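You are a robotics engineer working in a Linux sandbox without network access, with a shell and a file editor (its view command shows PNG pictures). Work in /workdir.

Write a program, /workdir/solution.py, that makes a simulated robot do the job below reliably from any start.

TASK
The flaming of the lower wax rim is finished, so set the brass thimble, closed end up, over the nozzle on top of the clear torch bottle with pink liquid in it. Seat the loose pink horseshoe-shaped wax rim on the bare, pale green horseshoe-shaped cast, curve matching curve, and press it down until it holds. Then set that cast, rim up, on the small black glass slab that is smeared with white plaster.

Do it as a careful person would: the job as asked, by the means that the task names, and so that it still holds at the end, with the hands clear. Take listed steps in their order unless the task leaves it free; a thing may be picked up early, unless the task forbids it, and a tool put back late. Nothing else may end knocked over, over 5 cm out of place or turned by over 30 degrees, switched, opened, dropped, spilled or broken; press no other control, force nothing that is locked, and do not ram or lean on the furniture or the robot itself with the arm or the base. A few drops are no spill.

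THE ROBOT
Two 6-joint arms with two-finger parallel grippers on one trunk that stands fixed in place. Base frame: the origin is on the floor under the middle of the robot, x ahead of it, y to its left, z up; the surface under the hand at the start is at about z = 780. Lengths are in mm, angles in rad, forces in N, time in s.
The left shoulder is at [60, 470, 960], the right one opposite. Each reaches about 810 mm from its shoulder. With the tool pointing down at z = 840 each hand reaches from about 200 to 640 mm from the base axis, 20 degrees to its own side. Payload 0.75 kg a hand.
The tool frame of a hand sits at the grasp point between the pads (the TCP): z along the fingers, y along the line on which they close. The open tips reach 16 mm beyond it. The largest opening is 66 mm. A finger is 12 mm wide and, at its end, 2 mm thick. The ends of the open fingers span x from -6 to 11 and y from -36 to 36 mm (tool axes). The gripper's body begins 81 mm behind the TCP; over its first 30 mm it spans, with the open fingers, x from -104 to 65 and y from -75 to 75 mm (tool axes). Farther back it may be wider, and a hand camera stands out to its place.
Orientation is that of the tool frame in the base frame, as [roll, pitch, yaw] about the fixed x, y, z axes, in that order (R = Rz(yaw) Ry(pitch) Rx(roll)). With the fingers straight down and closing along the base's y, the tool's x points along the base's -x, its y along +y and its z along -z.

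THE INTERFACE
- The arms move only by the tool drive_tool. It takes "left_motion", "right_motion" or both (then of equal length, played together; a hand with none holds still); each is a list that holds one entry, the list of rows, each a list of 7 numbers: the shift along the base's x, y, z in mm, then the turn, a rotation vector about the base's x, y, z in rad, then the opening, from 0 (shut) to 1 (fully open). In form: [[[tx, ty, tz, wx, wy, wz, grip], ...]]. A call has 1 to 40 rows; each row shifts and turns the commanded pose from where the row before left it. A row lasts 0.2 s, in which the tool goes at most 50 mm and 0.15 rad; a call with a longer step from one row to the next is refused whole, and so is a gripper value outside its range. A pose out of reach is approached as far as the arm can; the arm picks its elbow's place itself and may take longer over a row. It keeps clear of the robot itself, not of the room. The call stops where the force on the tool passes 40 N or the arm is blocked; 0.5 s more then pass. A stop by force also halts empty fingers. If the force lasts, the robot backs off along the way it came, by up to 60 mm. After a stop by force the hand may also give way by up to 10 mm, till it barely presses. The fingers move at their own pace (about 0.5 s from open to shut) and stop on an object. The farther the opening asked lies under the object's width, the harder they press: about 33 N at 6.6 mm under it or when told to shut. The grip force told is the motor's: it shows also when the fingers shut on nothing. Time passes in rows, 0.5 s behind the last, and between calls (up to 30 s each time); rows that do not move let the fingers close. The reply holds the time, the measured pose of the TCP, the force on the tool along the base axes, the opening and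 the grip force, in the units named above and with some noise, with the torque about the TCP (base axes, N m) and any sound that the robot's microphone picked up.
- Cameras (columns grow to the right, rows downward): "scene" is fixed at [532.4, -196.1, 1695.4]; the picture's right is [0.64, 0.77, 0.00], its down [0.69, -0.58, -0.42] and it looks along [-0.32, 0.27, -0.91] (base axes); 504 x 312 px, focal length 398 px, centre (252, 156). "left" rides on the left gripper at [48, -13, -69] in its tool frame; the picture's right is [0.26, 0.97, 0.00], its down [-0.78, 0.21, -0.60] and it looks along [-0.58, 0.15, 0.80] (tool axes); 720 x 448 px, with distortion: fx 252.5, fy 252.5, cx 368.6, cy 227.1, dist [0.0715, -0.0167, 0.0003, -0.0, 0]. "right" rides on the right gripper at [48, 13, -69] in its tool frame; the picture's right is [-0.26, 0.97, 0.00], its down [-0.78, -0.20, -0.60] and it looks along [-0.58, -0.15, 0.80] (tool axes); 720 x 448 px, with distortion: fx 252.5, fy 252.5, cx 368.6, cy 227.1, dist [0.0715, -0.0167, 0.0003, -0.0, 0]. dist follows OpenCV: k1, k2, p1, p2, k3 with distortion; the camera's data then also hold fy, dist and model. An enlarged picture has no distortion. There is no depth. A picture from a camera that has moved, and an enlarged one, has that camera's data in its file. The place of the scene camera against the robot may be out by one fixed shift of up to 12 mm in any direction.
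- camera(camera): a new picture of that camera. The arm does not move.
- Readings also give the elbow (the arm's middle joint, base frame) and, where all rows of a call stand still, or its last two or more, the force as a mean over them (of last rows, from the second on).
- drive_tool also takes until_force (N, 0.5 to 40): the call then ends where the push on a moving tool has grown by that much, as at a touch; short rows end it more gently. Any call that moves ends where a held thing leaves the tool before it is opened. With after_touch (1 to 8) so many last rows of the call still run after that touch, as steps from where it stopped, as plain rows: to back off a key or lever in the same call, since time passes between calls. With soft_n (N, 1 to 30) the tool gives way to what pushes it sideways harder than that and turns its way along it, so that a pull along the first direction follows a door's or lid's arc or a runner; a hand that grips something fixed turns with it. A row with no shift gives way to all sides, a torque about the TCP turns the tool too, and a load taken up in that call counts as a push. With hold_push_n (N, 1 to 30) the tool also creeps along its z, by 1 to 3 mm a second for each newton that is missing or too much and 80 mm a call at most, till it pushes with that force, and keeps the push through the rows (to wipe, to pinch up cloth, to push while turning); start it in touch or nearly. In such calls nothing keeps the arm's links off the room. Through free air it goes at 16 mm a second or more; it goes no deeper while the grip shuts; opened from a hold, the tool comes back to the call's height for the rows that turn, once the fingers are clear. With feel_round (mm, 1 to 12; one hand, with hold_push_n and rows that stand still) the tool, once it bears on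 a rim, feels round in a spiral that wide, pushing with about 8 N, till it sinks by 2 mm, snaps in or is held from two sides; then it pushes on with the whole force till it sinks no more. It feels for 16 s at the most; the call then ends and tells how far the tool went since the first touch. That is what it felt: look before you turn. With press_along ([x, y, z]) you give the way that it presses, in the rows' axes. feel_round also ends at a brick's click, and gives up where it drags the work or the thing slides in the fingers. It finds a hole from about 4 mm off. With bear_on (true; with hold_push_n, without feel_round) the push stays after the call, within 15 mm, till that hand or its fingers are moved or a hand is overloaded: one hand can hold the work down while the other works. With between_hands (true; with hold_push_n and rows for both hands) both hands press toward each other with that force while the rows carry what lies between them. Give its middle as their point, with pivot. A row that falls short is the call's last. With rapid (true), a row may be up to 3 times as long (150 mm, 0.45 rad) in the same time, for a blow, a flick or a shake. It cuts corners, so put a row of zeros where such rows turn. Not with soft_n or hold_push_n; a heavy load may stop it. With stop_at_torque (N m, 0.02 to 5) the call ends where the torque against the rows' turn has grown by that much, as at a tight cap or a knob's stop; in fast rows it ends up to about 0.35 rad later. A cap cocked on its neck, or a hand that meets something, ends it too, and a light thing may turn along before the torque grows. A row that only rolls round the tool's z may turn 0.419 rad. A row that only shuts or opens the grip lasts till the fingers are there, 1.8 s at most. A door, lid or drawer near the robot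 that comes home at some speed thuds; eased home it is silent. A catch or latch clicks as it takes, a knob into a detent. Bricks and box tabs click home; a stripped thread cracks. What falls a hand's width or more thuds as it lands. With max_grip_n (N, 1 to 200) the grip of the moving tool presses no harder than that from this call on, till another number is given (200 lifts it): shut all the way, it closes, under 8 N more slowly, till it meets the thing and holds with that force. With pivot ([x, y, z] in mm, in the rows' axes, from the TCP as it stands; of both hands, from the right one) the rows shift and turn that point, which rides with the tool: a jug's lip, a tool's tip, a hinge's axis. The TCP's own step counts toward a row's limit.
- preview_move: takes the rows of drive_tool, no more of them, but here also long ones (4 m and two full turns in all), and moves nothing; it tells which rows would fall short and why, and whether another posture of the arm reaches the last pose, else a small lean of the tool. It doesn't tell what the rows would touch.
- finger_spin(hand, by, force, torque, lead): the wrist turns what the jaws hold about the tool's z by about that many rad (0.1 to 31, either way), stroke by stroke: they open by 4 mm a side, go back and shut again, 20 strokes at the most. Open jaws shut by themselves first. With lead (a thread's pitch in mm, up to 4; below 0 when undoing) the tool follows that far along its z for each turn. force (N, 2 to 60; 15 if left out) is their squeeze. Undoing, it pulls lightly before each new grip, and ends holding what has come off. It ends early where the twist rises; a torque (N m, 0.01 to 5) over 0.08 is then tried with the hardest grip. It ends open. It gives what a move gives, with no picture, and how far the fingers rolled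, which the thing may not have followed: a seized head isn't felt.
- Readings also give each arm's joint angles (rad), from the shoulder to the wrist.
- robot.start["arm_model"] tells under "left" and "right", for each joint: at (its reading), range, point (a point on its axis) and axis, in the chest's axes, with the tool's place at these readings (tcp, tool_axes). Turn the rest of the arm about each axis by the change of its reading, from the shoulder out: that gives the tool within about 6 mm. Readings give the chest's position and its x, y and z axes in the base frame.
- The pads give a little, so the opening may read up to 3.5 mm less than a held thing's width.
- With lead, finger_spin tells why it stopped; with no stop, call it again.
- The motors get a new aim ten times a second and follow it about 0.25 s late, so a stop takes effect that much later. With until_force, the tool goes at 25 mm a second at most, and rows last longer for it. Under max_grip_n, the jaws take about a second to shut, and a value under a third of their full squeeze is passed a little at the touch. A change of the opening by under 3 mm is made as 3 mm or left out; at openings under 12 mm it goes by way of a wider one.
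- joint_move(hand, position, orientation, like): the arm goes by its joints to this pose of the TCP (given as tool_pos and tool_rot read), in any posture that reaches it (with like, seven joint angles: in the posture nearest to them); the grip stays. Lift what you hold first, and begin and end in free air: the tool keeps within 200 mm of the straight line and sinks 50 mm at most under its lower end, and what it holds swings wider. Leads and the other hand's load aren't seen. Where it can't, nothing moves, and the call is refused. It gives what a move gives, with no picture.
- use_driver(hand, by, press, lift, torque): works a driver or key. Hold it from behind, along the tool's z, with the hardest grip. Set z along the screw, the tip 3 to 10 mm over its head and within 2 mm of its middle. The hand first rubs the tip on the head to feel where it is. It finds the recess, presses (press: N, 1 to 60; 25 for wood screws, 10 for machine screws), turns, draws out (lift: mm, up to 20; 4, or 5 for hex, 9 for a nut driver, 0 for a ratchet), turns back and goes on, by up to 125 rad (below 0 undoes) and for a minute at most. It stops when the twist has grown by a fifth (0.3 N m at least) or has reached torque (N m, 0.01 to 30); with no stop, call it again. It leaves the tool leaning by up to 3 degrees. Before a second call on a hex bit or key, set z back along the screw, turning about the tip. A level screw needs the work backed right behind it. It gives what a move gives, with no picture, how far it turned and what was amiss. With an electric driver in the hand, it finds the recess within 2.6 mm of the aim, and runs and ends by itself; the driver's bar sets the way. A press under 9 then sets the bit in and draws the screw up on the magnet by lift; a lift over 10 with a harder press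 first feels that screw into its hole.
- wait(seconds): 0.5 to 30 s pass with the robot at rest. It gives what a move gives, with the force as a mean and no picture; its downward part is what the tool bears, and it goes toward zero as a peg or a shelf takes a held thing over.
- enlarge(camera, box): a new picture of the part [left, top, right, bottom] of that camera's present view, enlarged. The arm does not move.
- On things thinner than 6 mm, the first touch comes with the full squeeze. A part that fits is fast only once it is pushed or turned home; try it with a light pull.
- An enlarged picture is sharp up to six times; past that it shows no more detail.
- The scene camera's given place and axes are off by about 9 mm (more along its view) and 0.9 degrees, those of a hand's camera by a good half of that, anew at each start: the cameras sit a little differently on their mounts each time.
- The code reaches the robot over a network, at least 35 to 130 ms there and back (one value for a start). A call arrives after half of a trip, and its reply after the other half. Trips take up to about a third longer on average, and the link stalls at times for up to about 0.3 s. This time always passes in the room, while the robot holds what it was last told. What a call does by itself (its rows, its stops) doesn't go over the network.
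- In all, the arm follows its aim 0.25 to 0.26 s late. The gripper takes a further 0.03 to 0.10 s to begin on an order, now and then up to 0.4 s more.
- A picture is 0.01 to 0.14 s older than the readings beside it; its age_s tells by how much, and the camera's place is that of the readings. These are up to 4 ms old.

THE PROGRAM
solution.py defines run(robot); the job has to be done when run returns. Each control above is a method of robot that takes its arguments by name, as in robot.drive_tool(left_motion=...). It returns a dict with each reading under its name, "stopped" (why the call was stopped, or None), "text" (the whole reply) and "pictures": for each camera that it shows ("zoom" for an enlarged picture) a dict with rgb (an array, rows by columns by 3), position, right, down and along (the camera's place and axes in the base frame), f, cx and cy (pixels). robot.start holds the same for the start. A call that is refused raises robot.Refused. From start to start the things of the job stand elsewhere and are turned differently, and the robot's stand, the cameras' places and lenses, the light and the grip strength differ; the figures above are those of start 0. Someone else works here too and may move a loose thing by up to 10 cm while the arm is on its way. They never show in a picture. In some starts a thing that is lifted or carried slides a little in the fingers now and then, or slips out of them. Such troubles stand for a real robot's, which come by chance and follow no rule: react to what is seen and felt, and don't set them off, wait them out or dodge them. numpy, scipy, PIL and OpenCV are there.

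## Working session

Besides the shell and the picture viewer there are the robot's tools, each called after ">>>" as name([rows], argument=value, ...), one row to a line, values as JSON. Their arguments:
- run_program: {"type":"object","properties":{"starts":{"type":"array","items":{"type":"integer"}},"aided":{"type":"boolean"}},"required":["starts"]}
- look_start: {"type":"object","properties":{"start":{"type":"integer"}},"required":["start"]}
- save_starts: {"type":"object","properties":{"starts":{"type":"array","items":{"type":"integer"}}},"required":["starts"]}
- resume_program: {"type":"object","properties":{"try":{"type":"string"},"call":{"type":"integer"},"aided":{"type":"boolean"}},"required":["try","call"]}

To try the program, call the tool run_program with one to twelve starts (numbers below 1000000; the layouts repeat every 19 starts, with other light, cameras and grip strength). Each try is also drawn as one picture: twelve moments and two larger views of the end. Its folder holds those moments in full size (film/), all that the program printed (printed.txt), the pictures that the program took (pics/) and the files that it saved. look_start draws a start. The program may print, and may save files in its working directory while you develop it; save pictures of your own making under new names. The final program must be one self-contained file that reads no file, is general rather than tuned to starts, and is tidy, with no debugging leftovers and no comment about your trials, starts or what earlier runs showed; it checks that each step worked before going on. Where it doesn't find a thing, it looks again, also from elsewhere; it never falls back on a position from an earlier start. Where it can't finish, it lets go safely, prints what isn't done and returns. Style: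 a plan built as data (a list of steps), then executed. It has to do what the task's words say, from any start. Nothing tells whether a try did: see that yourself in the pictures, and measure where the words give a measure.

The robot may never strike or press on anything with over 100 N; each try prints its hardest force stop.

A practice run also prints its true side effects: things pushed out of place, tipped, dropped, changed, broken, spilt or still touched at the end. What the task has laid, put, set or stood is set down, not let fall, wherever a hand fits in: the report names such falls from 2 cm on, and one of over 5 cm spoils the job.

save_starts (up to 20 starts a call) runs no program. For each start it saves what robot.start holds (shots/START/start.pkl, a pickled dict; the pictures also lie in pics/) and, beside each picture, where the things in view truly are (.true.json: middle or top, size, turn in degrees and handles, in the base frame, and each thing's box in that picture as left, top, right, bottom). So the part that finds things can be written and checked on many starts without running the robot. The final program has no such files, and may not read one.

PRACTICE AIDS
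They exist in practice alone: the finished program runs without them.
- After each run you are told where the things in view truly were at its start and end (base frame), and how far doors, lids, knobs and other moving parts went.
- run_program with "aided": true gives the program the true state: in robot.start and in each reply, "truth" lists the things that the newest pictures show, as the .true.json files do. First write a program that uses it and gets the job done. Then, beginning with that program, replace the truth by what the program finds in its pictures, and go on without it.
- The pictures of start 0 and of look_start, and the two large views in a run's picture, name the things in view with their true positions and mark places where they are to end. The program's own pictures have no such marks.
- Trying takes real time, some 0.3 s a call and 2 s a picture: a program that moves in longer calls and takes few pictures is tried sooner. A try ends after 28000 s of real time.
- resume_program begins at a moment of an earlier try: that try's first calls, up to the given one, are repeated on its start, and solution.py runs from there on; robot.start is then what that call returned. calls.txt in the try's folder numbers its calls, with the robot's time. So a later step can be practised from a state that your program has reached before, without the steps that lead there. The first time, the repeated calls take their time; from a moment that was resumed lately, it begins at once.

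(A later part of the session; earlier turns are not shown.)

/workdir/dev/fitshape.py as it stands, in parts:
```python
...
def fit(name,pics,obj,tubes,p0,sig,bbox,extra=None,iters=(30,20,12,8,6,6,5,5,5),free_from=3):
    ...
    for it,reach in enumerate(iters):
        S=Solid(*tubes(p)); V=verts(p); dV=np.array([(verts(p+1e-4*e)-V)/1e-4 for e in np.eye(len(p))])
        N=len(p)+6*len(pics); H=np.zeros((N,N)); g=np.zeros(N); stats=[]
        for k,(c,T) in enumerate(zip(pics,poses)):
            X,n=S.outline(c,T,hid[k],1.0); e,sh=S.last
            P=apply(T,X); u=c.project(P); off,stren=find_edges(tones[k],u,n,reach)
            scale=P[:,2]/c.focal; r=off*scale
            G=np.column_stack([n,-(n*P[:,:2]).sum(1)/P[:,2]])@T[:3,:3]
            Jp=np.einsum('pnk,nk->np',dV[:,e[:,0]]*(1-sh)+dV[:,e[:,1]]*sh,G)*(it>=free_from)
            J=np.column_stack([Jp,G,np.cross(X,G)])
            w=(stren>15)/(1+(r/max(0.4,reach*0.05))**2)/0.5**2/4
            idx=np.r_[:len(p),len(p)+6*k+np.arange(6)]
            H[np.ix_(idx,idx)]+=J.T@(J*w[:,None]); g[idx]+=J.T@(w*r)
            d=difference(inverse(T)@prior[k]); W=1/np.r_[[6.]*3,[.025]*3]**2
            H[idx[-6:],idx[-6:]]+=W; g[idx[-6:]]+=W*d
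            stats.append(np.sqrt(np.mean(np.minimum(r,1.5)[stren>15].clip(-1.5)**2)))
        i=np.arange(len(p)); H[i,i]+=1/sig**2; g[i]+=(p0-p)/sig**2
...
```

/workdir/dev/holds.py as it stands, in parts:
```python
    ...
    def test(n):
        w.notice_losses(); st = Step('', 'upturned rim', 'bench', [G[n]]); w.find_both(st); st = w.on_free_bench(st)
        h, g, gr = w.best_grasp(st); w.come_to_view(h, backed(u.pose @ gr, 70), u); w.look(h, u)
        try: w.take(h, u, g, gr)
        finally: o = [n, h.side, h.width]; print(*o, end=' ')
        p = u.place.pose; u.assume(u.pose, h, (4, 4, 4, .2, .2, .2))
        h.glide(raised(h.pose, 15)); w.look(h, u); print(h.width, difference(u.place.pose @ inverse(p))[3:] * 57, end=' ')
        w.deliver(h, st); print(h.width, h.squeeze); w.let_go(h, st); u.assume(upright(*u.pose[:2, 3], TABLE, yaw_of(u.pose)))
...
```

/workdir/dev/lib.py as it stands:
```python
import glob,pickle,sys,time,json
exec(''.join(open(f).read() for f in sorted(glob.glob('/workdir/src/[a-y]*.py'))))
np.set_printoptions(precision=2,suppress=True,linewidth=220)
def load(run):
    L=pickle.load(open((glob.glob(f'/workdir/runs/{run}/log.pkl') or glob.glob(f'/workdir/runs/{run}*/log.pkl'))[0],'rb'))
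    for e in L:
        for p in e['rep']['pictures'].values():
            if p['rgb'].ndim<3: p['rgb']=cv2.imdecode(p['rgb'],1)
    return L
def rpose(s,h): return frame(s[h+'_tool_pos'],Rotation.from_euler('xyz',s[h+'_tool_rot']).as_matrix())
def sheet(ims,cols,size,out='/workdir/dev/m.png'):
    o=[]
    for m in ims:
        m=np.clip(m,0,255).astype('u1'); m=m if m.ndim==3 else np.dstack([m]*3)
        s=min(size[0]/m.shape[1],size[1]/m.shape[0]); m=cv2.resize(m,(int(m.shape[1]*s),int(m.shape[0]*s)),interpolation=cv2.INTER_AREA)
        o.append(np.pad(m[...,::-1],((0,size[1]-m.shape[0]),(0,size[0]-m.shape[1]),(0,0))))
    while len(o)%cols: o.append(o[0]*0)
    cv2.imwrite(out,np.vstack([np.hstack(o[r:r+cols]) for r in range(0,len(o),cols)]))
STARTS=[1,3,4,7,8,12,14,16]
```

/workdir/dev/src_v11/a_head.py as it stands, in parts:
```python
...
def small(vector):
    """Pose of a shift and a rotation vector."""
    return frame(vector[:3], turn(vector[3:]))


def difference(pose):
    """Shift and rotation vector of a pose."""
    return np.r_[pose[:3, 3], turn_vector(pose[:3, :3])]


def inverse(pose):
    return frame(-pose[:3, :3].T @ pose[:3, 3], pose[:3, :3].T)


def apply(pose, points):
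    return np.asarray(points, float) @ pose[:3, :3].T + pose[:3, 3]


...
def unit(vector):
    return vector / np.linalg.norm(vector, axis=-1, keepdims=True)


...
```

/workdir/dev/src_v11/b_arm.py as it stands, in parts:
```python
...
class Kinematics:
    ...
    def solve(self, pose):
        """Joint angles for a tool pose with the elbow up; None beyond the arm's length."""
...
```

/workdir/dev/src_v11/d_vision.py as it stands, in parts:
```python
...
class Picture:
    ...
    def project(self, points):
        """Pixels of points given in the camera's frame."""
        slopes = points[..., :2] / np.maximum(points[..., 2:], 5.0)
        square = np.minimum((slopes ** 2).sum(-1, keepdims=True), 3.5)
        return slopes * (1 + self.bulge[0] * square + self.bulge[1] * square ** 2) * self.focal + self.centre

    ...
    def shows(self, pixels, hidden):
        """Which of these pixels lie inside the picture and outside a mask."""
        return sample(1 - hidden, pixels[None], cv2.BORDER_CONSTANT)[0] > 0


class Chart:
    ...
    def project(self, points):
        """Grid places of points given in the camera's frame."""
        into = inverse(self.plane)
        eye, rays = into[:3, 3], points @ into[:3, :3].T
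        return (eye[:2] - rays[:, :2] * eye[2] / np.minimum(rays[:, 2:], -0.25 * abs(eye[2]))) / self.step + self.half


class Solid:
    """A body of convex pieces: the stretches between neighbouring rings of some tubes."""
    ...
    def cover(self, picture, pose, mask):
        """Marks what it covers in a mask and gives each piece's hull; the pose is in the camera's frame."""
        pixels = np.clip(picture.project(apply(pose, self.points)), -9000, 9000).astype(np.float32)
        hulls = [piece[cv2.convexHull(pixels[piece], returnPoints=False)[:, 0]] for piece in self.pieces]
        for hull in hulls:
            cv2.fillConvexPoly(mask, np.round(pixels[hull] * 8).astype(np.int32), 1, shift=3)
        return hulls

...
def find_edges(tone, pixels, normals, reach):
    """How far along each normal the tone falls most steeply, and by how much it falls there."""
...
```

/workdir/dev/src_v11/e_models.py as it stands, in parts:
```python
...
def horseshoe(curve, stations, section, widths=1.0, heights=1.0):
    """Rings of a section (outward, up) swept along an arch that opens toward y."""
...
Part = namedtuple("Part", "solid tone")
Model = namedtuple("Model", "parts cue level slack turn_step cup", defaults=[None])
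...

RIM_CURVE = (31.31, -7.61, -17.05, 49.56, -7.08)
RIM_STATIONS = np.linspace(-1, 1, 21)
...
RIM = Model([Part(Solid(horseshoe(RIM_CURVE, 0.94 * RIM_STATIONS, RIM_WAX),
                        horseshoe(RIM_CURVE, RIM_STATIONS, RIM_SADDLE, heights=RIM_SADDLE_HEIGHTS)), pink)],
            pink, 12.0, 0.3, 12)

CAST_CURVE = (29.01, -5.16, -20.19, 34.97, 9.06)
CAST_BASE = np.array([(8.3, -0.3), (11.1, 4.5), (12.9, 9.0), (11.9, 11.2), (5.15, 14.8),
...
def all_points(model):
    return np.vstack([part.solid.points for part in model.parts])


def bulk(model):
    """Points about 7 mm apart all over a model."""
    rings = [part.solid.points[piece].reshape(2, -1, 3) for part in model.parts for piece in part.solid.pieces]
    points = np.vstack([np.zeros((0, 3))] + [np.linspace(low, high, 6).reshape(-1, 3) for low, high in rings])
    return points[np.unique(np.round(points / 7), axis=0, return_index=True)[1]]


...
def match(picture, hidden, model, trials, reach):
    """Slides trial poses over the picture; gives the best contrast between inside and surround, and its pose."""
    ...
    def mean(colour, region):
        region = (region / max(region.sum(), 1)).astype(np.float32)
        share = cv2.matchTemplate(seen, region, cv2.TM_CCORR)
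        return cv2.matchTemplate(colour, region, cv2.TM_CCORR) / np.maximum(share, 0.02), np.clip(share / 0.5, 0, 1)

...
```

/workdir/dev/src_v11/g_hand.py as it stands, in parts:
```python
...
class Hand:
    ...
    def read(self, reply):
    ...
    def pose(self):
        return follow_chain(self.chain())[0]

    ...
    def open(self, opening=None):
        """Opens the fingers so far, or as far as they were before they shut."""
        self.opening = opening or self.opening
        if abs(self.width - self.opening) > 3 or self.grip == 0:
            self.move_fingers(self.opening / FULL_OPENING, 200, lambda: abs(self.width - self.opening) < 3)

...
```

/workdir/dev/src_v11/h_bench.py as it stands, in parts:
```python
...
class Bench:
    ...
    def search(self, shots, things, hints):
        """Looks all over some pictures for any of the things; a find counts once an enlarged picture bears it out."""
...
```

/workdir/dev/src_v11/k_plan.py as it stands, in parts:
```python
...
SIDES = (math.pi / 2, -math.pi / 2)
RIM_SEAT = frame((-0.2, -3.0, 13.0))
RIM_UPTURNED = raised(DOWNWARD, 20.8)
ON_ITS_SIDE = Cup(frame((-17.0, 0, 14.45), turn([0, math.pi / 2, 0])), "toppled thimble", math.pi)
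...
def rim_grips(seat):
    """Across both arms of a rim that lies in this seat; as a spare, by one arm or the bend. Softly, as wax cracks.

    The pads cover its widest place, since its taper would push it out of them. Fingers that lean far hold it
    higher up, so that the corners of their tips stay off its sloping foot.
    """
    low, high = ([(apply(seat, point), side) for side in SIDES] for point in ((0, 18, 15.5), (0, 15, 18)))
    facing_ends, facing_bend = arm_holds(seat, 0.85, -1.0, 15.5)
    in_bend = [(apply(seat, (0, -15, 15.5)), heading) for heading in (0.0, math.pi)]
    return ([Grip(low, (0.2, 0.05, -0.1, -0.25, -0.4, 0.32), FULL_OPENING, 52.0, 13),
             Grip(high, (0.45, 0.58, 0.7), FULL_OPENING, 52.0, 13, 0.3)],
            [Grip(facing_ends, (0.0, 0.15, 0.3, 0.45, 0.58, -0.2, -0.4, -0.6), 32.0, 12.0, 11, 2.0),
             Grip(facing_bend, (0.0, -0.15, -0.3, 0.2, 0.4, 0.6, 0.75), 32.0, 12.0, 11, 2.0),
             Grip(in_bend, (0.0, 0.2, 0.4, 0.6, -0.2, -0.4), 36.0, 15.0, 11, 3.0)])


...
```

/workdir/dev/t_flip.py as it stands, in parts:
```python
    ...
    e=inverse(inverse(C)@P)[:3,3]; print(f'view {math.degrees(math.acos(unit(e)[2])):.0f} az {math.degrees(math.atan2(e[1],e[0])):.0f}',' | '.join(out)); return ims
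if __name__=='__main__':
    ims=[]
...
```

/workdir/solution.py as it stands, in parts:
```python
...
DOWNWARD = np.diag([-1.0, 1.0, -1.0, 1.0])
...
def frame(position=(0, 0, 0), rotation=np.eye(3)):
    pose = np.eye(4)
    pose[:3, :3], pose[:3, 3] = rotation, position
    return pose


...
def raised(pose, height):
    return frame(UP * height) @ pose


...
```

View /tmp/a.png

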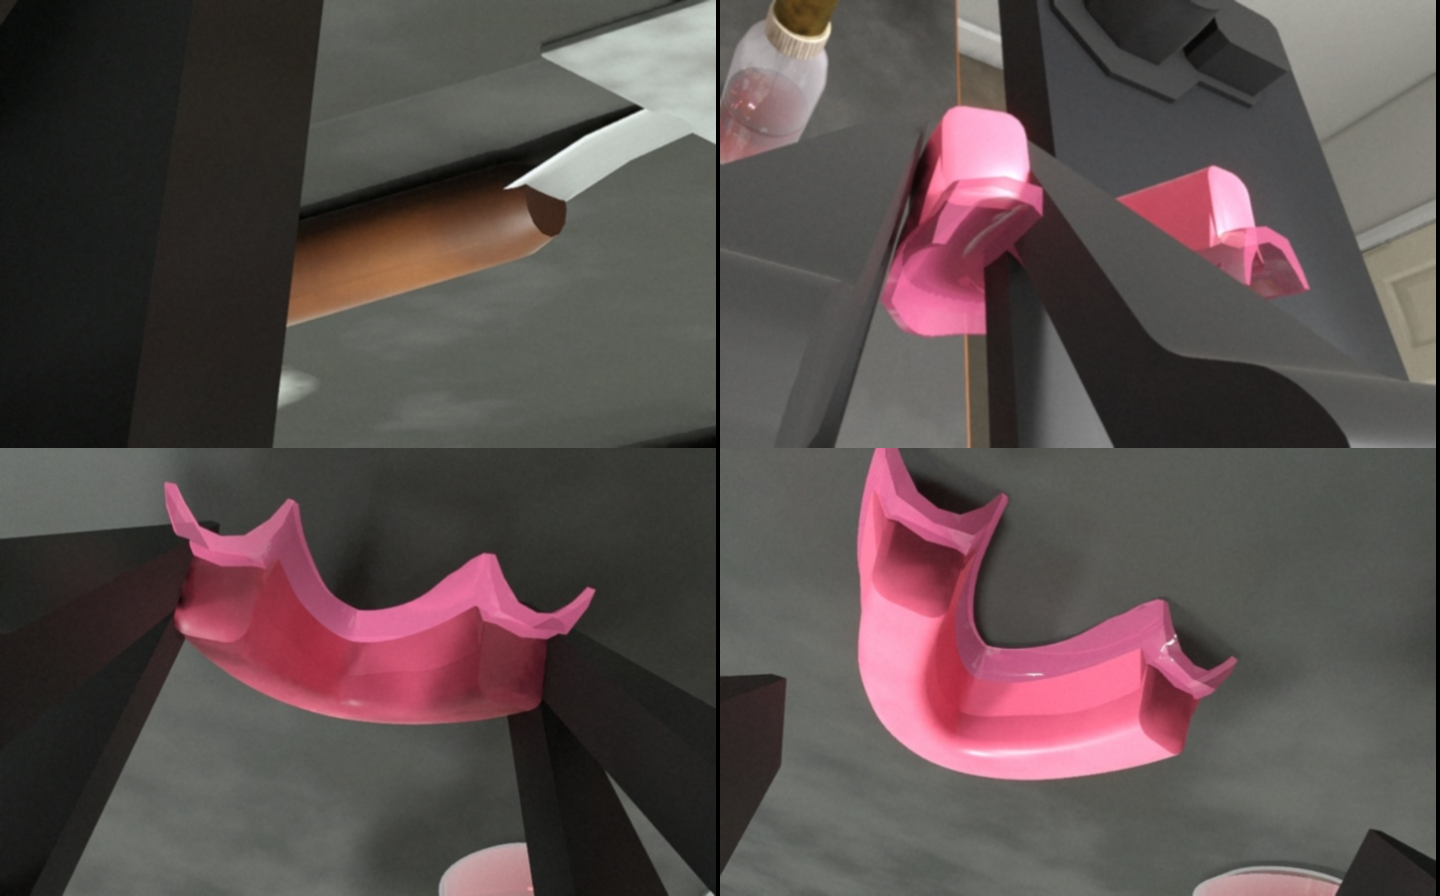

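```bash
cd /workdir/dev; cat > fit2.py <<'E'
from lib import *
D=sum([pickle.load(open(f,'rb')) for f in sorted(glob.glob('/tmp/rim_0*.pkl'))],[])
class Pic(Picture):
    def __init__(s,d): s.size,s.focal,s.centre,s.bulge=d['size'],d['focal'],d['centre'],np.zeros(2)
for d in D:
    d['eye']=inverse(d['pose'])[:3,3]-[0,0,10]; d['el']=math.degrees(math.asin(unit(d['eye'])[2])); d['az']=math.degrees(math.atan2(d['eye'][0],d['eye'][1])); d['pic']=Pic(d)
def outline(S,picture,pose,hidden):
    edges=np.vstack([np.column_stack([h,np.roll(h,-1)]) for h in S.cover(picture,pose,hidden)])
    ends=picture.project(apply(pose,S.points))[edges]; way=ends[:,1]-ends[:,0]
    lengths=np.linalg.norm(way,axis=1)*max(pose[2,3],20.)/picture.focal[0]
    counts=np.clip(np.ceil(lengths/1.0),1,60).astype(int); edge=np.repeat(np.arange(len(edges)),counts)
    share=((np.arange(len(edge))-(counts.cumsum()-counts)[edge]+.5)/counts[edge])[:,None]
    points=S.points[edges[edge,0]]*(1-share)+S.points[edges[edge,1]]*share
    normals=unit(way[edge,::-1]*[1,-1]+1e-9); pixels=picture.project(apply(pose,points))
    seen=picture.shows(pixels+2.5*normals,hidden)&((pixels>3)&(pixels<picture.size-4)).all(1)
    return points[seen],normals[seen],(lengths/counts)[edge][seen],edges[edge][seen],share[seen]
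ST=np.linspace(-1,1,21)
def tubes(p):
    curve,end,kh,kw,kf=p[:5],p[5],p[6],p[7],p[8]
    wax=p[9:25].reshape(-1,2); O=p[25:37].reshape(-1,2); I=p[37:41].reshape(-1,2)
    H=lambda s:1+kh*s[:,None]**2+kf*(s[:,None]**4-s[:,None]**2); W=lambda s:1+kw*s[:,None]**2
    low=np.array([1,0,0,0,0,0,0,1],bool)
    T=[horseshoe(curve,end*ST,wax,np.where(low,W(end*ST),1),np.where(low,H(end*ST),1))]
    for sec in ([O[0],O[1],O[2],I[0]],[O[2],O[3],I[1],I[0]],[O[3],O[4],O[5],I[1]]): T.append(horseshoe(curve,ST,sec,W(ST),H(ST)))
    return T
p0=np.r_[31.31,-7.61,-17.05,49.56,-7.08,.94,.48,0,0,np.ravel([(7.5,4),(5,14.2),(5.2,18.4),(3.8,20.6),(-3.8,20.9),(-6,19.2),(-6.5,14.3),(-7,5)]),np.ravel([(10,0),(7,4.8),(3.5,6.9),(-3.5,6.9),(-7,4.8),(-10.2,0)]),4.5,4.8,-4.5,4.8]
sig=np.r_[3,3,3,3,3,.03,.2,float(sys.argv[1]) if len(sys.argv)>1 else .1,float(sys.argv[2]) if len(sys.argv)>2 else .1,[1.]*32]
verts=lambda p:np.vstack([t.reshape(-1,3) for t in tubes(p)])
def pickviews():
    pick=[]
    for d in sorted(D,key=lambda d:-d['length']):
        if d['merit']>.74 and d['length']>170 and d['cast']>60 and all(np.linalg.norm(d['eye']-e['eye'])>(22 if e['run']==d['run'] else 10) for e in pick): pick.append(d)
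    return pick
if __name__=='__main__':
    pick=pickviews(); print(len(pick)); p=p0.copy(); poses=[d['pose'] for d in pick]
    for d in pick: d['t']=d['tone'].astype('f4')
    for it,reach in enumerate((3,3,2,2,1.5,1.2,1,1,1,1,1,1)):
        S=Solid(*tubes(p)); V=verts(p); dV=np.array([(verts(p+1e-4*e)-V)/1e-4 for e in np.eye(len(p))])
        N=len(p)+7*len(pick); H=np.zeros((N,N)); g=np.zeros(N); stats=[]
        for k,(d,T) in enumerate(zip(pick,poses)):
            c=d['pic']; X,n,l,e,sh=outline(S,c,T,d['hidden'].copy()); P=apply(T,X); scale=P[:,2]/c.focal[0]
            off,fall=find_edges(d['t'],c.project(P),n,int(max(reach/np.median(scale),3))); r=off*scale
            G=np.column_stack([n,-(n*P[:,:2]).sum(1)/P[:,2]])@T[:3,:3]
            J=np.column_stack([np.einsum('pnk,nk->np',dV[:,e[:,0]]*(1-sh)+dV[:,e[:,1]]*sh,G)*(it>=2),G,np.cross(X,G),np.ones(len(X))])
            w=(fall>.12)*l/4/(1+(r/max(.3,reach*.3))**2)/.3**2
            idx=np.r_[:len(p),len(p)+7*k+np.arange(7)]; H[np.ix_(idx,idx)]+=J.T@(J*w[:,None]); g[idx]+=J.T@(w*r)
            W=1/np.r_[[3.]*3,[.05]*3,.04]**2; H[idx[-7:],idx[-7:]]+=W; g[idx[-7:]]+=W*np.r_[difference(inverse(T)@d['pose']),0]
            stats.append((((fall>.12)*l*(abs(r)<.75)).sum()/l.sum(),np.sqrt(np.average(r.clip(-1,1)**2,weights=l))))
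        i=np.arange(len(p)); H[i,i]+=1/sig**2; g[i]+=(p0-p)/sig**2
        for ax,lo,hi in [(0,-32.5,32.5),(1,-25.5,25.5),(2,0,21)]:
            for v,t in ((V[:,ax].argmin(),lo),(V[:,ax].argmax(),hi)):
                j=dV[:,v,ax]; H[:len(p),:len(p)]+=np.outer(j,j)/.25**2; g[:len(p)]+=j*(t-V[v,ax])/.25**2
        s=np.linalg.solve(H,g); p+=s[:len(p)]*(it>=2); poses=[T@small(s[len(p)+7*k:len(p)+7*k+6]) for k,T in enumerate(poses)]
        print(it,np.mean(stats,0).round(3).tolist())
    print(p.round(2).tolist()); print(V.min(0),V.max(0),'old',all_points(RIM).min(0),all_points(RIM).max(0))
    for d,T,s in sorted(zip(pick,poses,stats),key=lambda a:(a[0]['el']>0,abs(a[0]['az']))): print(d['run'][9:],d['n'],round(d['el']),round(d['az']),int(d['held']),f"{d['merit']:.2f} {s[0]:.2f} {s[1]:.2f}",(difference(inverse(d['pose'])@T)*[1,1,1,57,57,57]).round(1))
    out=[]; S=Solid(*tubes(p))
    for d,T,s in sorted(zip(pick,poses,stats),key=lambda a:-a[2][1])[:18:2]:
        im=cv2.imdecode(d['rgb'],1); X=outline(S,d['pic'],T,d['hidden'].copy())[0]
        for a in d['pic'].project(apply(T,X)): cv2.circle(im,tuple((a*8).astype(int)),8,(255,0,0),-1,cv2.LINE_AA,3)
        out.append(im[...,::-1])
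    sheet(out,3,(480,300),'/tmp/a.png'); pickle.dump(p,open('/tmp/p.pkl','wb'))
E
export OMP_NUM_THREADS=1; time python3 fit2.py
```

```text
84
0 [0.782, 0.516]
1 [0.914, 0.344]
2 [0.934, 0.321]
3 [0.962, 0.255]
4 [0.965, 0.245]
5 [0.961, 0.251]
6 [0.962, 0.246]
7 [0.961, 0.246]
8 [0.961, 0.247]
9 [0.962, 0.248]
10 [0.962, 0.256]
11 [0.963, 0.265]
[32.68, -8.85, -17.14, 52.18, -9.52, 0.93, 0.35, -0.0, -0.31, 9.08, 0.82, 5.0, 14.2, 4.5, 18.92, 3.32, 20.41, -4.71, 20.99, -6.42, 18.83, -7.77, 14.43, -8.07, 5.65, 9.15, 0.69, 7.41, 3.88, 4.89, 6.86, -3.0, 7.6, -6.99, 6.56, -10.45, 0.58, 1.23, 4.87, -2.4, 4.89]
[-32.9  -26.31   0.55] [32.9  26.5  20.96] old [-33.18 -26.6    0.  ] [33.18 26.64 20.9 ]
8 48 -63 -4 0 0.99 0.97 0.29 [-0.   0.3 -0.8 -0.7 -0.2 -0.2]
13 39 -46 17 1 0.92 0.88 0.30 [-0.  -0.3  0.4 -0.6 -0.  -0.1]
13 40 -39 17 1 0.93 0.90 0.34 [-0.  -0.3  0.4 -0.4 -0.  -0.2]
8 37 -58 -19 1 0.95 0.91 0.36 [-0.1 -0.1  0.1 -0.9 -0.3 -0.2]
13 54 -43 -21 0 0.98 0.98 0.23 [-0.1  0.1 -0.1 -0.6 -0.5 -0.3]
13 53 -52 -21 0 1.00 0.99 0.24 [-0.  -0.1  0.  -0.9 -0.3 -0.2]
13 48 -54 29 0 1.00 0.99 0.26 [-0.1 -0.3  0.4 -0.4  0.2  0.1]
13 47 -48 30 0 1.00 1.00 0.25 [-0.2 -0.5  0.7 -0.1 -0.4 -0.2]
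8 49 -45 30 0 0.99 0.99 0.28 [ 0.4  0.5 -0.6 -0.3  0.3  0.3]
8 50 -39 33 0 0.97 1.00 0.27 [ 0.6  0.6 -0.6 -0.1  0.1  0.3]
8 45 -56 -34 0 1.00 0.98 0.23 [ 0.  -0.2  0.2 -0.1 -0.2 -0.2]
8 51 -31 35 0 0.96 0.96 0.31 [ 0.4  0.4 -0.2 -0.2 -0.3 -0.2]
17 50 -51 -36 0 1.00 0.99 0.24 [-0.1 -0.2  0.2 -0.7 -0.2 -0.2]
17 51 -43 -37 0 0.97 1.00 0.19 [-0.2  0.1  0.  -0.4 -0.1  0.1]
1 52 -64 -38 0 1.00 0.98 0.26 [-0.  -0.3  0.5 -0.2  0.2 -0.1]
17 47 -64 -39 0 1.00 0.97 0.28 [-0.  -0.2  0.3 -0.2  0.1 -0.1]
10 38 -55 -40 1 0.84 0.83 0.45 [-0.  -0.1 -0.1 -1.2 -1.  -0.1]
1 40 -54 -42 1 0.85 0.81 0.39 [-0.   0.3 -0.8 -1.4 -1.4  0.5]
13 65 -4 44 0 0.86 0.78 0.39 [-1.1  0.  -0.6 -1.5  2.3 -0.3]
17 37 -60 -46 1 0.88 0.82 0.41 [ 0.   0.5 -1.1 -2.5 -3.   1.4]
1 37 -77 -59 1 0.93 0.92 0.35 [-0.1  0.1 -0.8 -0.1 -0.5  0.2]
10 51 -67 -59 0 0.99 1.00 0.19 [-0.1  0.  -0.9 -1.1 -1.6  0.3]
17 36 -73 -60 1 0.92 0.93 0.27 [-0.   0.  -0.4 -0.1 -0.3  0.1]
1 55 -66 -60 0 0.97 1.00 0.20 [-0.1  0.2 -1.3 -1.1 -2.2  0.4]
17 35 -75 -62 1 0.95 0.94 0.33 [-0.  -0.  -0.1  0.2 -0.2 -0. ]
10 50 -75 -75 0 1.00 1.00 0.19 [-0.3  0.2 -1.3 -0.1 -0.8  0. ]
1 54 -75 -79 0 0.95 1.00 0.20 [-0.3  0.3 -1.4  0.3 -0.8 -0.2]
10 45 -73 -84 0 0.98 1.00 0.20 [-0.3  0.1 -1.1  0.2 -0.6 -0.1]
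10 44 -70 -85 0 0.98 1.00 0.19 [-0.2  0.1 -0.5  0.4 -0.1 -0.2]
17 44 -74 -98 0 0.95 1.00 0.21 [-0.3 -0.  -1.1  0.2 -0.6 -0.2]
1 49 -73 -100 0 0.95 1.00 0.20 [-0.3  0.  -1.   0.2 -0.1 -0.2]
1 53 -82 -107 0 0.96 1.00 0.22 [-0.2  0.2 -2.1  0.7 -1.2 -0.2]
10 62 -75 -129 0 0.74 0.76 0.50 [ 0.5 -0.3  2.6 -1.7  0.4 -0.1]
10 48 -42 -145 0 0.89 0.95 0.30 [-0.4 -0.7 -0.5 -1.  -0.6  0.1]
13 74 28 -4 0 0.83 0.93 0.33 [-0.4  3.4  1.4 -1.7 -0.7 -0.4]
17 95 17 -5 1 0.77 0.92 0.33 [ 0.   2.2  0.3 -0.8  0.1  0.3]
17 68 38 -6 0 0.85 0.96 0.30 [-0.3  2.4  1.5 -1.5  0.4 -0.4]
13 77 25 -6 0 0.81 0.93 0.32 [ 0.2  1.7  0.6 -0.5  1.1  0.4]
17 67 45 -7 0 0.88 0.97 0.25 [-0.3  2.2  1.8 -1.9 -0.1 -0.1]
17 66 52 -9 0 0.89 0.97 0.22 [-0.3  1.7  2.  -1.7 -0.4 -0.2]
17 65 44 12 0 0.86 0.96 0.29 [ 0.3  1.8  1.6 -1.6  0.4  0. ]
13 116 77 13 0 1.00 1.00 0.18 [0.1 0.1 0.7 1.1 0.  0.1]
13 73 35 -14 0 0.88 0.96 0.27 [-0.9  3.6  2.  -2.3 -0.6 -0.7]
17 105 64 -16 0 0.93 0.99 0.18 [-0.2  1.   1.8 -0.6 -0.6  0.1]
8 62 53 -17 0 0.89 0.98 0.23 [-0.5  1.5  1.8 -1.3 -0.5 -0.3]
8 56 41 -17 1 0.78 0.88 0.29 [-0.3  0.4  0.2 -2.  -0.6 -0.1]
17 55 47 18 1 0.81 0.90 0.30 [ 0.6  2.1  1.9 -2.7  0.5  0.5]
8 55 46 -18 1 0.76 0.84 0.35 [-0.3  0.8  0.6 -3.2 -1.5 -0.2]
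17 62 53 19 0 0.89 0.97 0.25 [ 0.5  1.8  2.2 -2.2  0.3  0.4]
17 56 40 19 1 0.83 0.91 0.28 [ 0.8  1.9  1.  -2.7  0.9  0.8]
17 100 29 -20 0 0.86 0.97 0.28 [-0.9  2.3  1.1 -1.3 -0.5 -1.1]
13 115 78 -22 0 0.94 0.94 0.28 [-0.1 -0.   0.4  0.8 -0.  -0.1]
13 117 78 25 0 0.99 1.00 0.16 [ 0.1 -0.   0.2  0.8  0.1 -0.1]
13 108 79 -29 0 0.97 0.98 0.21 [-0.1 -0.1  0.4  0.6 -0.1 -0. ]
13 64 41 31 0 0.90 0.97 0.27 [ 1.2  1.9  1.4 -3.9  1.8  2. ]
13 59 36 34 1 0.83 0.93 0.30 [ 0.6  0.8  0.6 -2.2  0.6  0.7]
13 57 53 36 1 0.84 0.93 0.30 [ 0.8  1.2  2.  -2.   0.8  0.4]
17 109 78 38 0 0.98 1.00 0.21 [-0.1 -0.2  0.1  0.1  0.5 -0.1]
13 118 80 44 0 0.99 0.99 0.20 [ 0.1 -0.1  0.1  0.8  0.2 -0.1]
17 110 85 47 0 0.99 0.99 0.22 [ 0.  -0.1  0.3  1.   0.4 -0. ]
13 72 61 54 0 0.99 0.99 0.21 [ 0.6  0.4  1.2 -0.9 -0.1  0.3]
13 32 88 -78 0 0.99 0.99 0.24 [-0.1 -0.1  0.8  1.4 -0.9 -0. ]
8 65 59 95 0 1.00 1.00 0.20 [ 0.2 -0.2  0.4  0.1 -0.6 -0.4]
13 34 87 -107 0 0.97 0.99 0.24 [-0.  -0.2  0.3  1.8 -0.2 -0. ]
17 111 85 110 0 0.99 1.00 0.23 [-0.  -0.2  0.1 -0.6 -0.7 -0.1]
1 7 61 -120 0 0.97 1.00 0.27 [ 0.2 -0.1  0.   0.7  0.   0.6]
10 7 68 -121 0 1.00 1.00 0.26 [-0.5 -0.4  1.5  0.1  0.7  0.4]
8 32 88 130 0 0.99 0.99 0.23 [-0.1 -0.2  0.6  1.7 -1.1 -0.1]
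17 7 64 -135 0 1.00 1.00 0.27 [-0.1 -0.4  0.4 -1.   0.1 -0.4]
13 7 68 140 0 1.00 1.00 0.24 [-0.  -0.2  0.3 -0.   0.2 -0.2]
17 108 61 -142 0 1.00 0.98 0.29 [-0.2 -0.5  0.8 -0.   0.5  0.6]
13 35 84 -150 0 1.00 1.00 0.22 [ 0.  -0.1  0.5  0.2  0.7  0.3]
8 33 87 151 0 0.98 0.99 0.23 [-0.1 -0.2  0.4  2.2 -1.5 -0.2]
1 58 71 156 1 0.83 0.90 0.36 [-0.   0.  -0.6 -0.   0.2 -0.1]
10 68 61 163 0 1.00 1.00 0.27 [ 0.  -0.4  0.5 -0.1  0.  -0.1]
10 32 57 165 0 0.99 1.00 0.21 [ 0.1 -0.6  1.  -0.4  0.   0. ]
10 66 69 165 0 1.00 1.00 0.25 [ 0.1 -0.4  1.   0.1  0.4  0.1]
1 72 65 167 0 1.00 1.00 0.25 [ 0.  -0.3  0.6  0.1  0.2  0.1]
1 34 43 168 0 0.99 1.00 0.25 [-0.  -0.3  0.3  0.1  0.  -0.1]
1 33 49 170 0 0.99 1.00 0.23 [ 0.1 -0.6  0.7 -0.4  0.   0. ]
10 31 59 171 0 1.00 1.00 0.23 [ 0.1 -0.6  0.9 -0.5 -0.   0.1]
1 70 61 -173 0 1.00 0.99 0.25 [-0.1 -0.6  1.  -0.2  0.1  0.1]
8 34 83 174 0 0.99 1.00 0.23 [-0.1 -0.2  0.2  0.9 -0.5 -0.1]
1 32 49 177 0 0.99 0.99 0.25 [ 0.  -0.6  0.7 -0.5  0.1  0.1]
real	0m7.326s
user	0m6.885s
sys	0m0.381s
```

View /tmp/a.png

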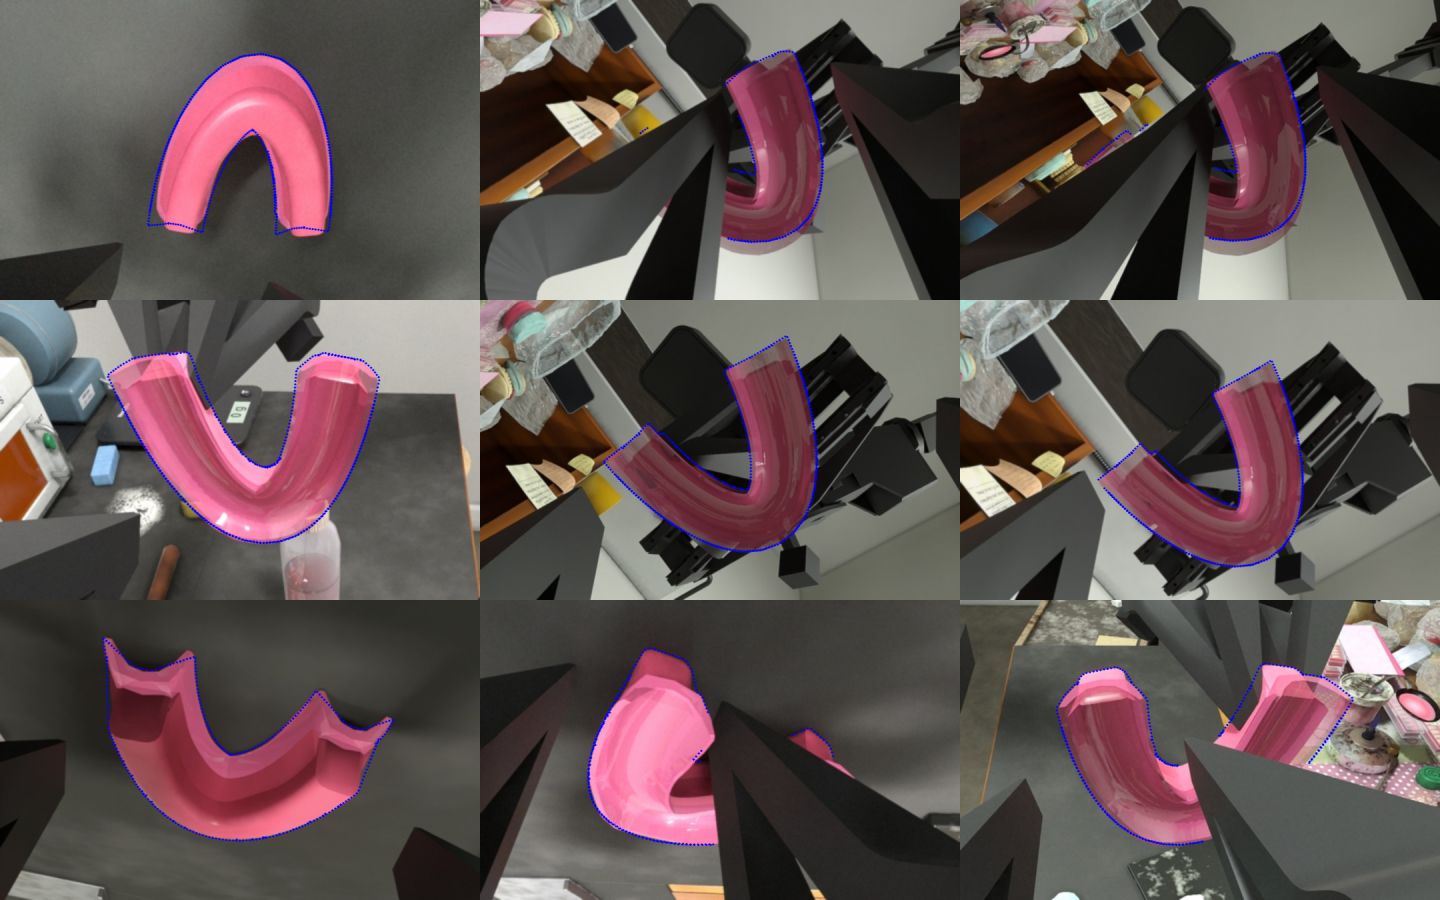

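```bash
cd /workdir/dev; python3 - <<'E'
s=open('fit2.py').read()
a=s.index('def tubes(p):'); b=s.index('verts=lambda')
s=s[:a]+'''def tubes(p):
    curve,end,kh,kw,kf,ko,kt=p[:5],*p[5:11]
    wax=p[11:27].reshape(-1,2); F=np.r_[p[27],0,p[28],0,p[29:35]].reshape(-1,2); top=p[35]
    H=lambda s:1+kh*s[:,None]**2+kf*(s[:,None]**4-s[:,None]**2); W=lambda s:1+kw*s[:,None]**2
    low=np.array([1,0,0,0,0,0,0,1],bool); s2=(end*ST[:,None])**2
    T=[horseshoe(curve,end*ST,wax,np.where(low,W(end*ST),1+kt*s2+ko*s2/wax[:,0]),np.where(low,H(end*ST) if LOWH else 1,1))]
    M=F*[-1,1]
    for sec in (F,M,[F[3],F[4],M[4],M[3],(0,top)][:NTOP]): T.append(horseshoe(curve,ST,sec,W(ST),H(ST)))
    return T
import os
LOWH=int(os.environ.get('LOWH',1)); NTOP=int(os.environ.get('NTOP',5))
p0=np.r_[31.31,-7.61,-17.05,49.56,-7.08,.94,.45,0,0,0,0,np.ravel([(7.5,4),(5.5,14.2),(5.5,18.8),(3.8,20.9),(-3.8,20.9),(-5.5,18.8),(-5.5,14.2),(-7.5,4)]),8.8,10,7.5,4.8,4,7,4.5,4.5,7.4]
sig=np.r_[3,3,3,3,3,.03,.2,[float(x) for x in sys.argv[1:5]] or [.1,.1,1,.1],[.4]*25]
'''+s[b:]
s=s.replace("if d['merit']>.74 and","if (d['run'][9:],d['n']) not in (('10',62),('13',65)) and d['world'][2,3]<900 and d['merit']>.74 and")
s=s.replace("        print(it,np.mean(stats,0).round(3).tolist())\n","    print(it,np.mean(stats,0).round(3).tolist())\n")
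s=s.replace("    for d,T,s in sorted(zip(pick,poses,stats),key=lambda a:(a[0]['el']>0,abs(a[0]['az']))): print(d['run'][9:],d['n'],round(d['el']),round(d['az']),int(d['held']),f\"{d['merit']:.2f} {s[0]:.2f} {s[1]:.2f}\",(difference(inverse(d['pose'])@T)*[1,1,1,57,57,57]).round(1))",
"""    for name,test in dict(below=lambda d:d['el']<0,ends=lambda d:0<d['el']<65 and abs(d['az'])<40,top=lambda d:d['el']>72,bend=lambda d:0<d['el']<70 and abs(d['az'])>140).items():
        x=np.array([np.r_[s,difference(inverse(d['pose'])@T)*[1,1,1,57,57,57]] for d,T,s in zip(pick,poses,stats) if test(d)]); print(name,len(x),x.mean(0))""")
s=s.replace("s=np.linalg.solve(H,g);","s=np.linalg.solve(H,g)*(1 if it<5 else .5);")
open('fit2.py','w').write(s)
E
export OMP_NUM_THREADS=1; python3 fit2.py; LOWH=0 NTOP=4 python3 fit2.py 1e-4 1e-4 1e-4 1e-4
```

```text
67
11 [0.994, 0.199]
[31.64, -8.41, -16.52, 51.11, -9.03, 0.94, 0.27, -0.0, -0.08, 0.21, -0.06, 8.17, 3.96, 5.5, 14.2, 5.3, 18.06, 3.89, 19.77, -4.2, 20.54, -6.21, 17.96, -5.5, 14.2, -7.8, 4.05, 7.63, 9.84, 7.18, 5.03, 4.42, 7.29, 2.93, 4.38, 7.49]
[-33.01 -26.36   0.  ] [33.01 26.51 20.53] old [-33.18 -26.6    0.  ] [33.18 26.64 20.9 ]
below 24 [ 1.    0.18 -0.03 -0.04  0.62  0.11 -0.44  0.01]
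ends 13 [ 0.99  0.21 -0.1   2.01  2.02 -1.4   0.08  0.04]
top 14 [ 0.99  0.2  -0.03 -0.12  0.84  0.83 -0.11  0.03]
bend 11 [ 0.99  0.2  -0.03 -0.15  0.88  0.65  0.17  0.09]
67
11 [0.993, 0.205]
[31.7, -8.46, -16.54, 51.57, -9.48, 0.93, 0.31, -0.0, -0.0, 0.0, -0.0, 8.47, 4.2, 5.5, 14.2, 5.21, 18.21, 3.81, 19.87, -3.99, 20.61, -5.85, 18.11, -5.5, 14.2, -7.73, 4.03, 7.63, 9.83, 7.19, 4.91, 4.34, 7.2, 2.92, 4.25, 7.4]
[-33.02 -26.36   0.  ] [33.02 26.5  20.6 ] old [-33.18 -26.6    0.  ] [33.18 26.64 20.9 ]
below 24 [ 1.    0.19 -0.03 -0.03  0.59 -0.09 -0.41 -0.01]
ends 13 [ 0.99  0.21 -0.1   1.96  1.96 -1.44  0.09  0.03]
top 14 [ 0.99  0.21 -0.02 -0.14  0.87  0.73 -0.06  0.04]
bend 11 [ 0.99  0.21 -0.03 -0.23  0.99  0.06  0.15  0.08]
```

View /tmp/a.png

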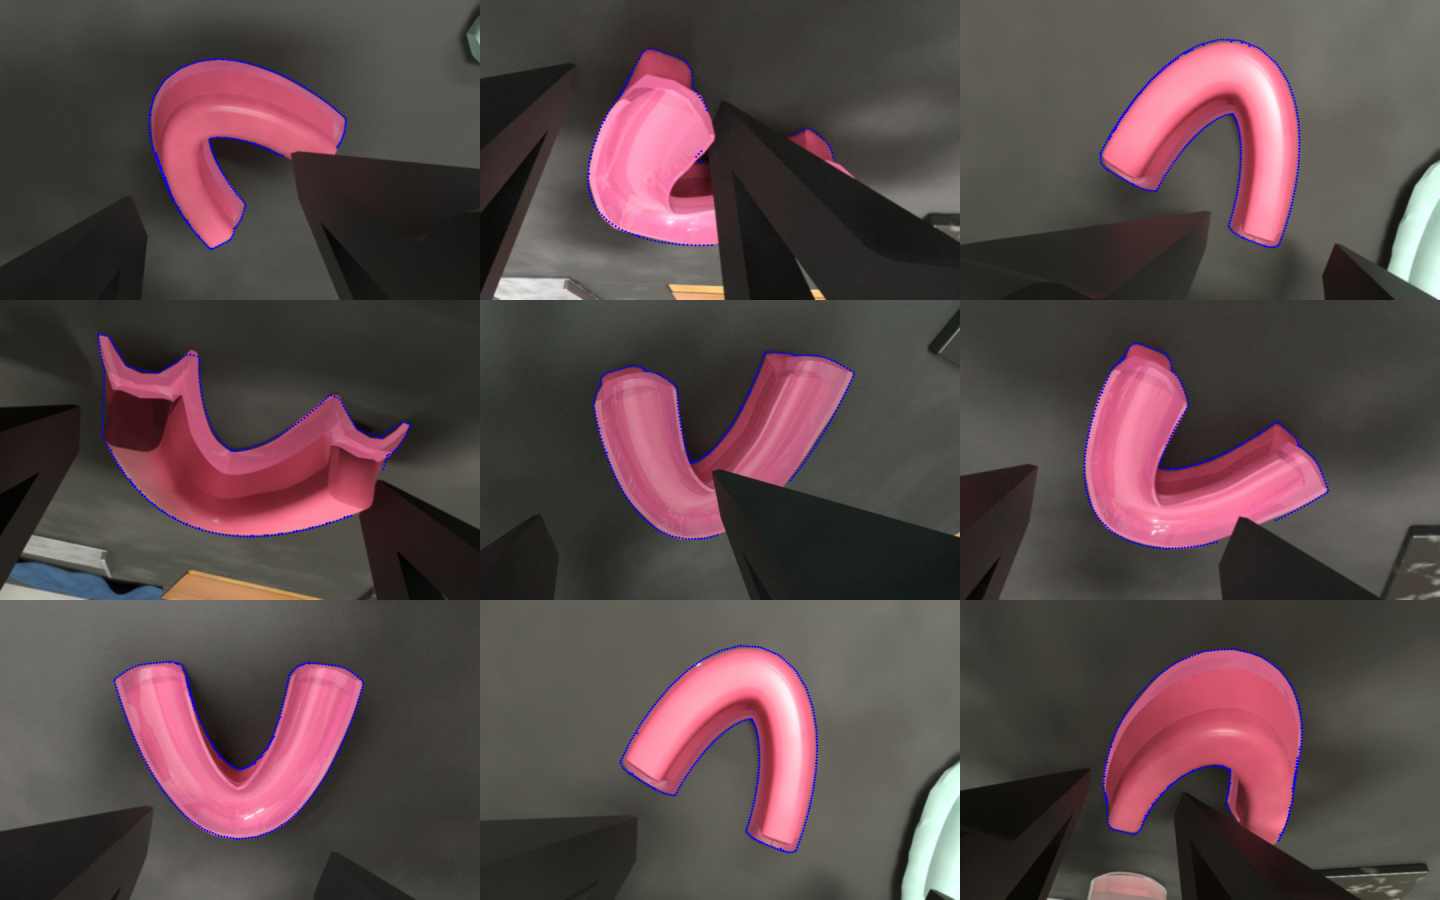

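```bash
cd /workdir; python3 - <<'E'
import glob,re,numpy as np
np.set_printoptions(precision=2,suppress=True)
R={1:[], -1:[]}
num=lambda s:[float(x) for x in re.findall(r'-?\d+\.\d*',s)]
for f in sorted(glob.glob('runs/0[3-4]*_start*/dev.txt')):
    L=open(f).read().splitlines()
    k=[i for i,l in enumerate(L) if 'heard: snap' in l]
    if len(k)!=1: continue
    rest=L[k[0]:]; rel=[num(l[l.index('rel'):]) for l in rest if re.match(r'\[\d+\] rel',l)]
    h=[l for l in rest if re.search(r'v\d+ rim (left|right).* rel',l)]
    if not h: continue
    side=1 if num(h[0][h[0].index(' rel'):])[0]>0 else -1
    j=[i for i,r in enumerate(rel) if 10<r[2]<17]
    if j and j[0]>0: R[side].append(rel[j[0]-1]+rel[j[0]])
for s in R: a=np.array(R[s]); print(s,len(a),np.median(a,0),a.std(0))
E
grep -h "TRUE" runs/0*/dev.txt | grep " rim " | sed 's/.*TRUE//' | sort | uniq -c | sort -rn | head -8; cat shots/1/pics/*scene*.true.json | python3 -c "
import json,sys
for t in json.load(sys.stdin):
    if 'rim' in t['name'] or 'cast' in t['name']: print(t)"
```

```text
1 49 [-0.2 -0.2  0.4  0.  -0.1  0.  -0.3 -3.3 13.5 -0.5 -0.4 -0.2] [0.13 0.28 0.41 0.3  0.26 0.24 0.1  0.3  0.47 0.75 0.43 0.42]
-1 20 [ 0.15 -1.45  0.4  -0.25  0.05  0.05  0.1  -4.3  13.6   0.    0.    0.05] [0.25 0.79 0.7  0.81 0.19 0.56 0.16 0.7  0.68 1.13 0.66 0.63]
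    411  [344.0, 20.0, 790.0] -90.0 0
     67  [344.0, -30.0, 790.0] -90.0 0
     53  [399.0, 196.0, 792.0] 78.0 173
     52  [394.0, 70.0, 790.0] -90.0 0
     47  [344.0, 70.0, 790.0] -90.0 0
     22  [331.0, 50.0, 790.0] -86.0 0
     17  [326.0, 62.0, 790.0] -91.0 0
     17  [326.0, 264.0, 790.0] -87.0 0Traceback (most recent call last):
  File "<string>", line 4, in <module>
    if 'rim' in t['name'] or 'cast' in t['name']: print(t)
                ~^^^^^^^^
TypeError: string indices must be integers, not 'str'
```

```bash
cd /workdir/dev; cat sub.py; python3 - <<'E'
import re
f='/workdir/src/e_models.py'; s=open(f).read()
a=s.index('RIM_CURVE ='); b=s.index('CAST_CURVE =')
s=s[:a]+'''RIM_CURVE = (31.7, -8.46, -16.54, 51.57, -9.48)
RIM_STATIONS = np.linspace(-1, 1, 21)
RIM_WAX = [(8.45, 4.2), (5.2, 18.2), (3.8, 19.9), (-4.0, 20.6), (-5.85, 18.1), (-7.75, 4.05)]
PLATE_FLANK = np.array([(7.65, 0.0), (9.85, 0.0), (7.2, 4.9), (4.35, 7.2), (2.9, 4.25)])
PLATE_ROOF = [(2.9, 4.25), (4.35, 7.2), (-4.35, 7.2), (-2.9, 4.25)]
RIM_PLATE = [horseshoe(RIM_CURVE, RIM_STATIONS, section, heights=1 + 0.31 * RIM_STATIONS[:, None] ** 2)
             for section in (PLATE_FLANK, PLATE_ROOF, PLATE_FLANK * [-1, 1])]
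RIM = Model([Part(Solid(horseshoe(RIM_CURVE, 0.934 * RIM_STATIONS, RIM_WAX), *RIM_PLATE), pink)], pink, 12.0, 0.3, 12)

'''+s[b:]
open(f,'w').write(s)
f='/workdir/src/k_plan.py'; s=open(f).read()
s=s.replace('RIM_SEAT = frame((-0.2, -3.0, 13.0))','RIM_SEAT = frame((-0.2, -3.2, 13.9))').replace('raised(DOWNWARD, 20.8)','raised(DOWNWARD, 20.6)')
s=s.replace('((0, 18, 15.5), (0, 15, 18))','((0, 18, 14.8), (0, 15, 17))').replace('0.85, -1.0, 15.5)','0.85, -0.5, 14.8)').replace('(0, -15, 15.5)','(0, -15, 14.8)')
open(f,'w').write(s)
E
python3 -c "
import pickle; print(pickle.load(open('/tmp/p.pkl','rb'))[:7])"
python3 -c "
from lib import *
print(len(bulk(RIM)))"; cd /workdir; bash dev/mk.sh; tail -5 solution.py
```

```text
def sub(f,a,b):
    f='/workdir/src/'+f; s=open(f).read(); assert s.count(a)==1,(f,a,s.count(a)); open(f,'w').write(s.replace(a,b))
def between(f,a,b,new):
    f='/workdir/src/'+f; s=open(f).read(); i=s.index(a); j=s.index(b,i) if b else len(s); open(f,'w').write(s[:i]+new+s[j:])
[ 31.69513934  -8.46227337 -16.5352316   51.56597279  -9.47982109
   0.93255404   0.31157729]
144
plain_run = run
def run(robot):
    rb = Rec(robot)
    try: plain_run(rb)
    finally: rb.save()
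```

```bash
cd /workdir/dev; cat t_look.py | head -40; ls ../shots | tr '\n' ' '
```

```text
from lib import *
import lib
logs=[]; lib.LOG=lambda *a: logs.append(a) if a[0]=='fingers' else None
class Fake:
    def __init__(s,start): s.start=start
seen=set(); T=[]
for f in sorted(glob.glob('/workdir/runs/03[45]*/log.pkl')+glob.glob('/workdir/runs/028*/log.pkl')):
    r=pickle.load(open(f,'rb'))[0]['rep']
    for p in r['pictures'].values(): p['rgb']=cv2.imdecode(p['rgb'],1)
    t=time.time(); w=Worker(Fake(r),MODELS); w.look_round([]); T.append(time.time()-t)
a=np.array([l[2:] for l in logs]); print(len(a),np.percentile(a,[0,5,50,95,100],axis=0),np.mean(T))
0 1 10 11 12 13 14 15 16 17 179 18 2 3 4 5 6 7 8 9 
```

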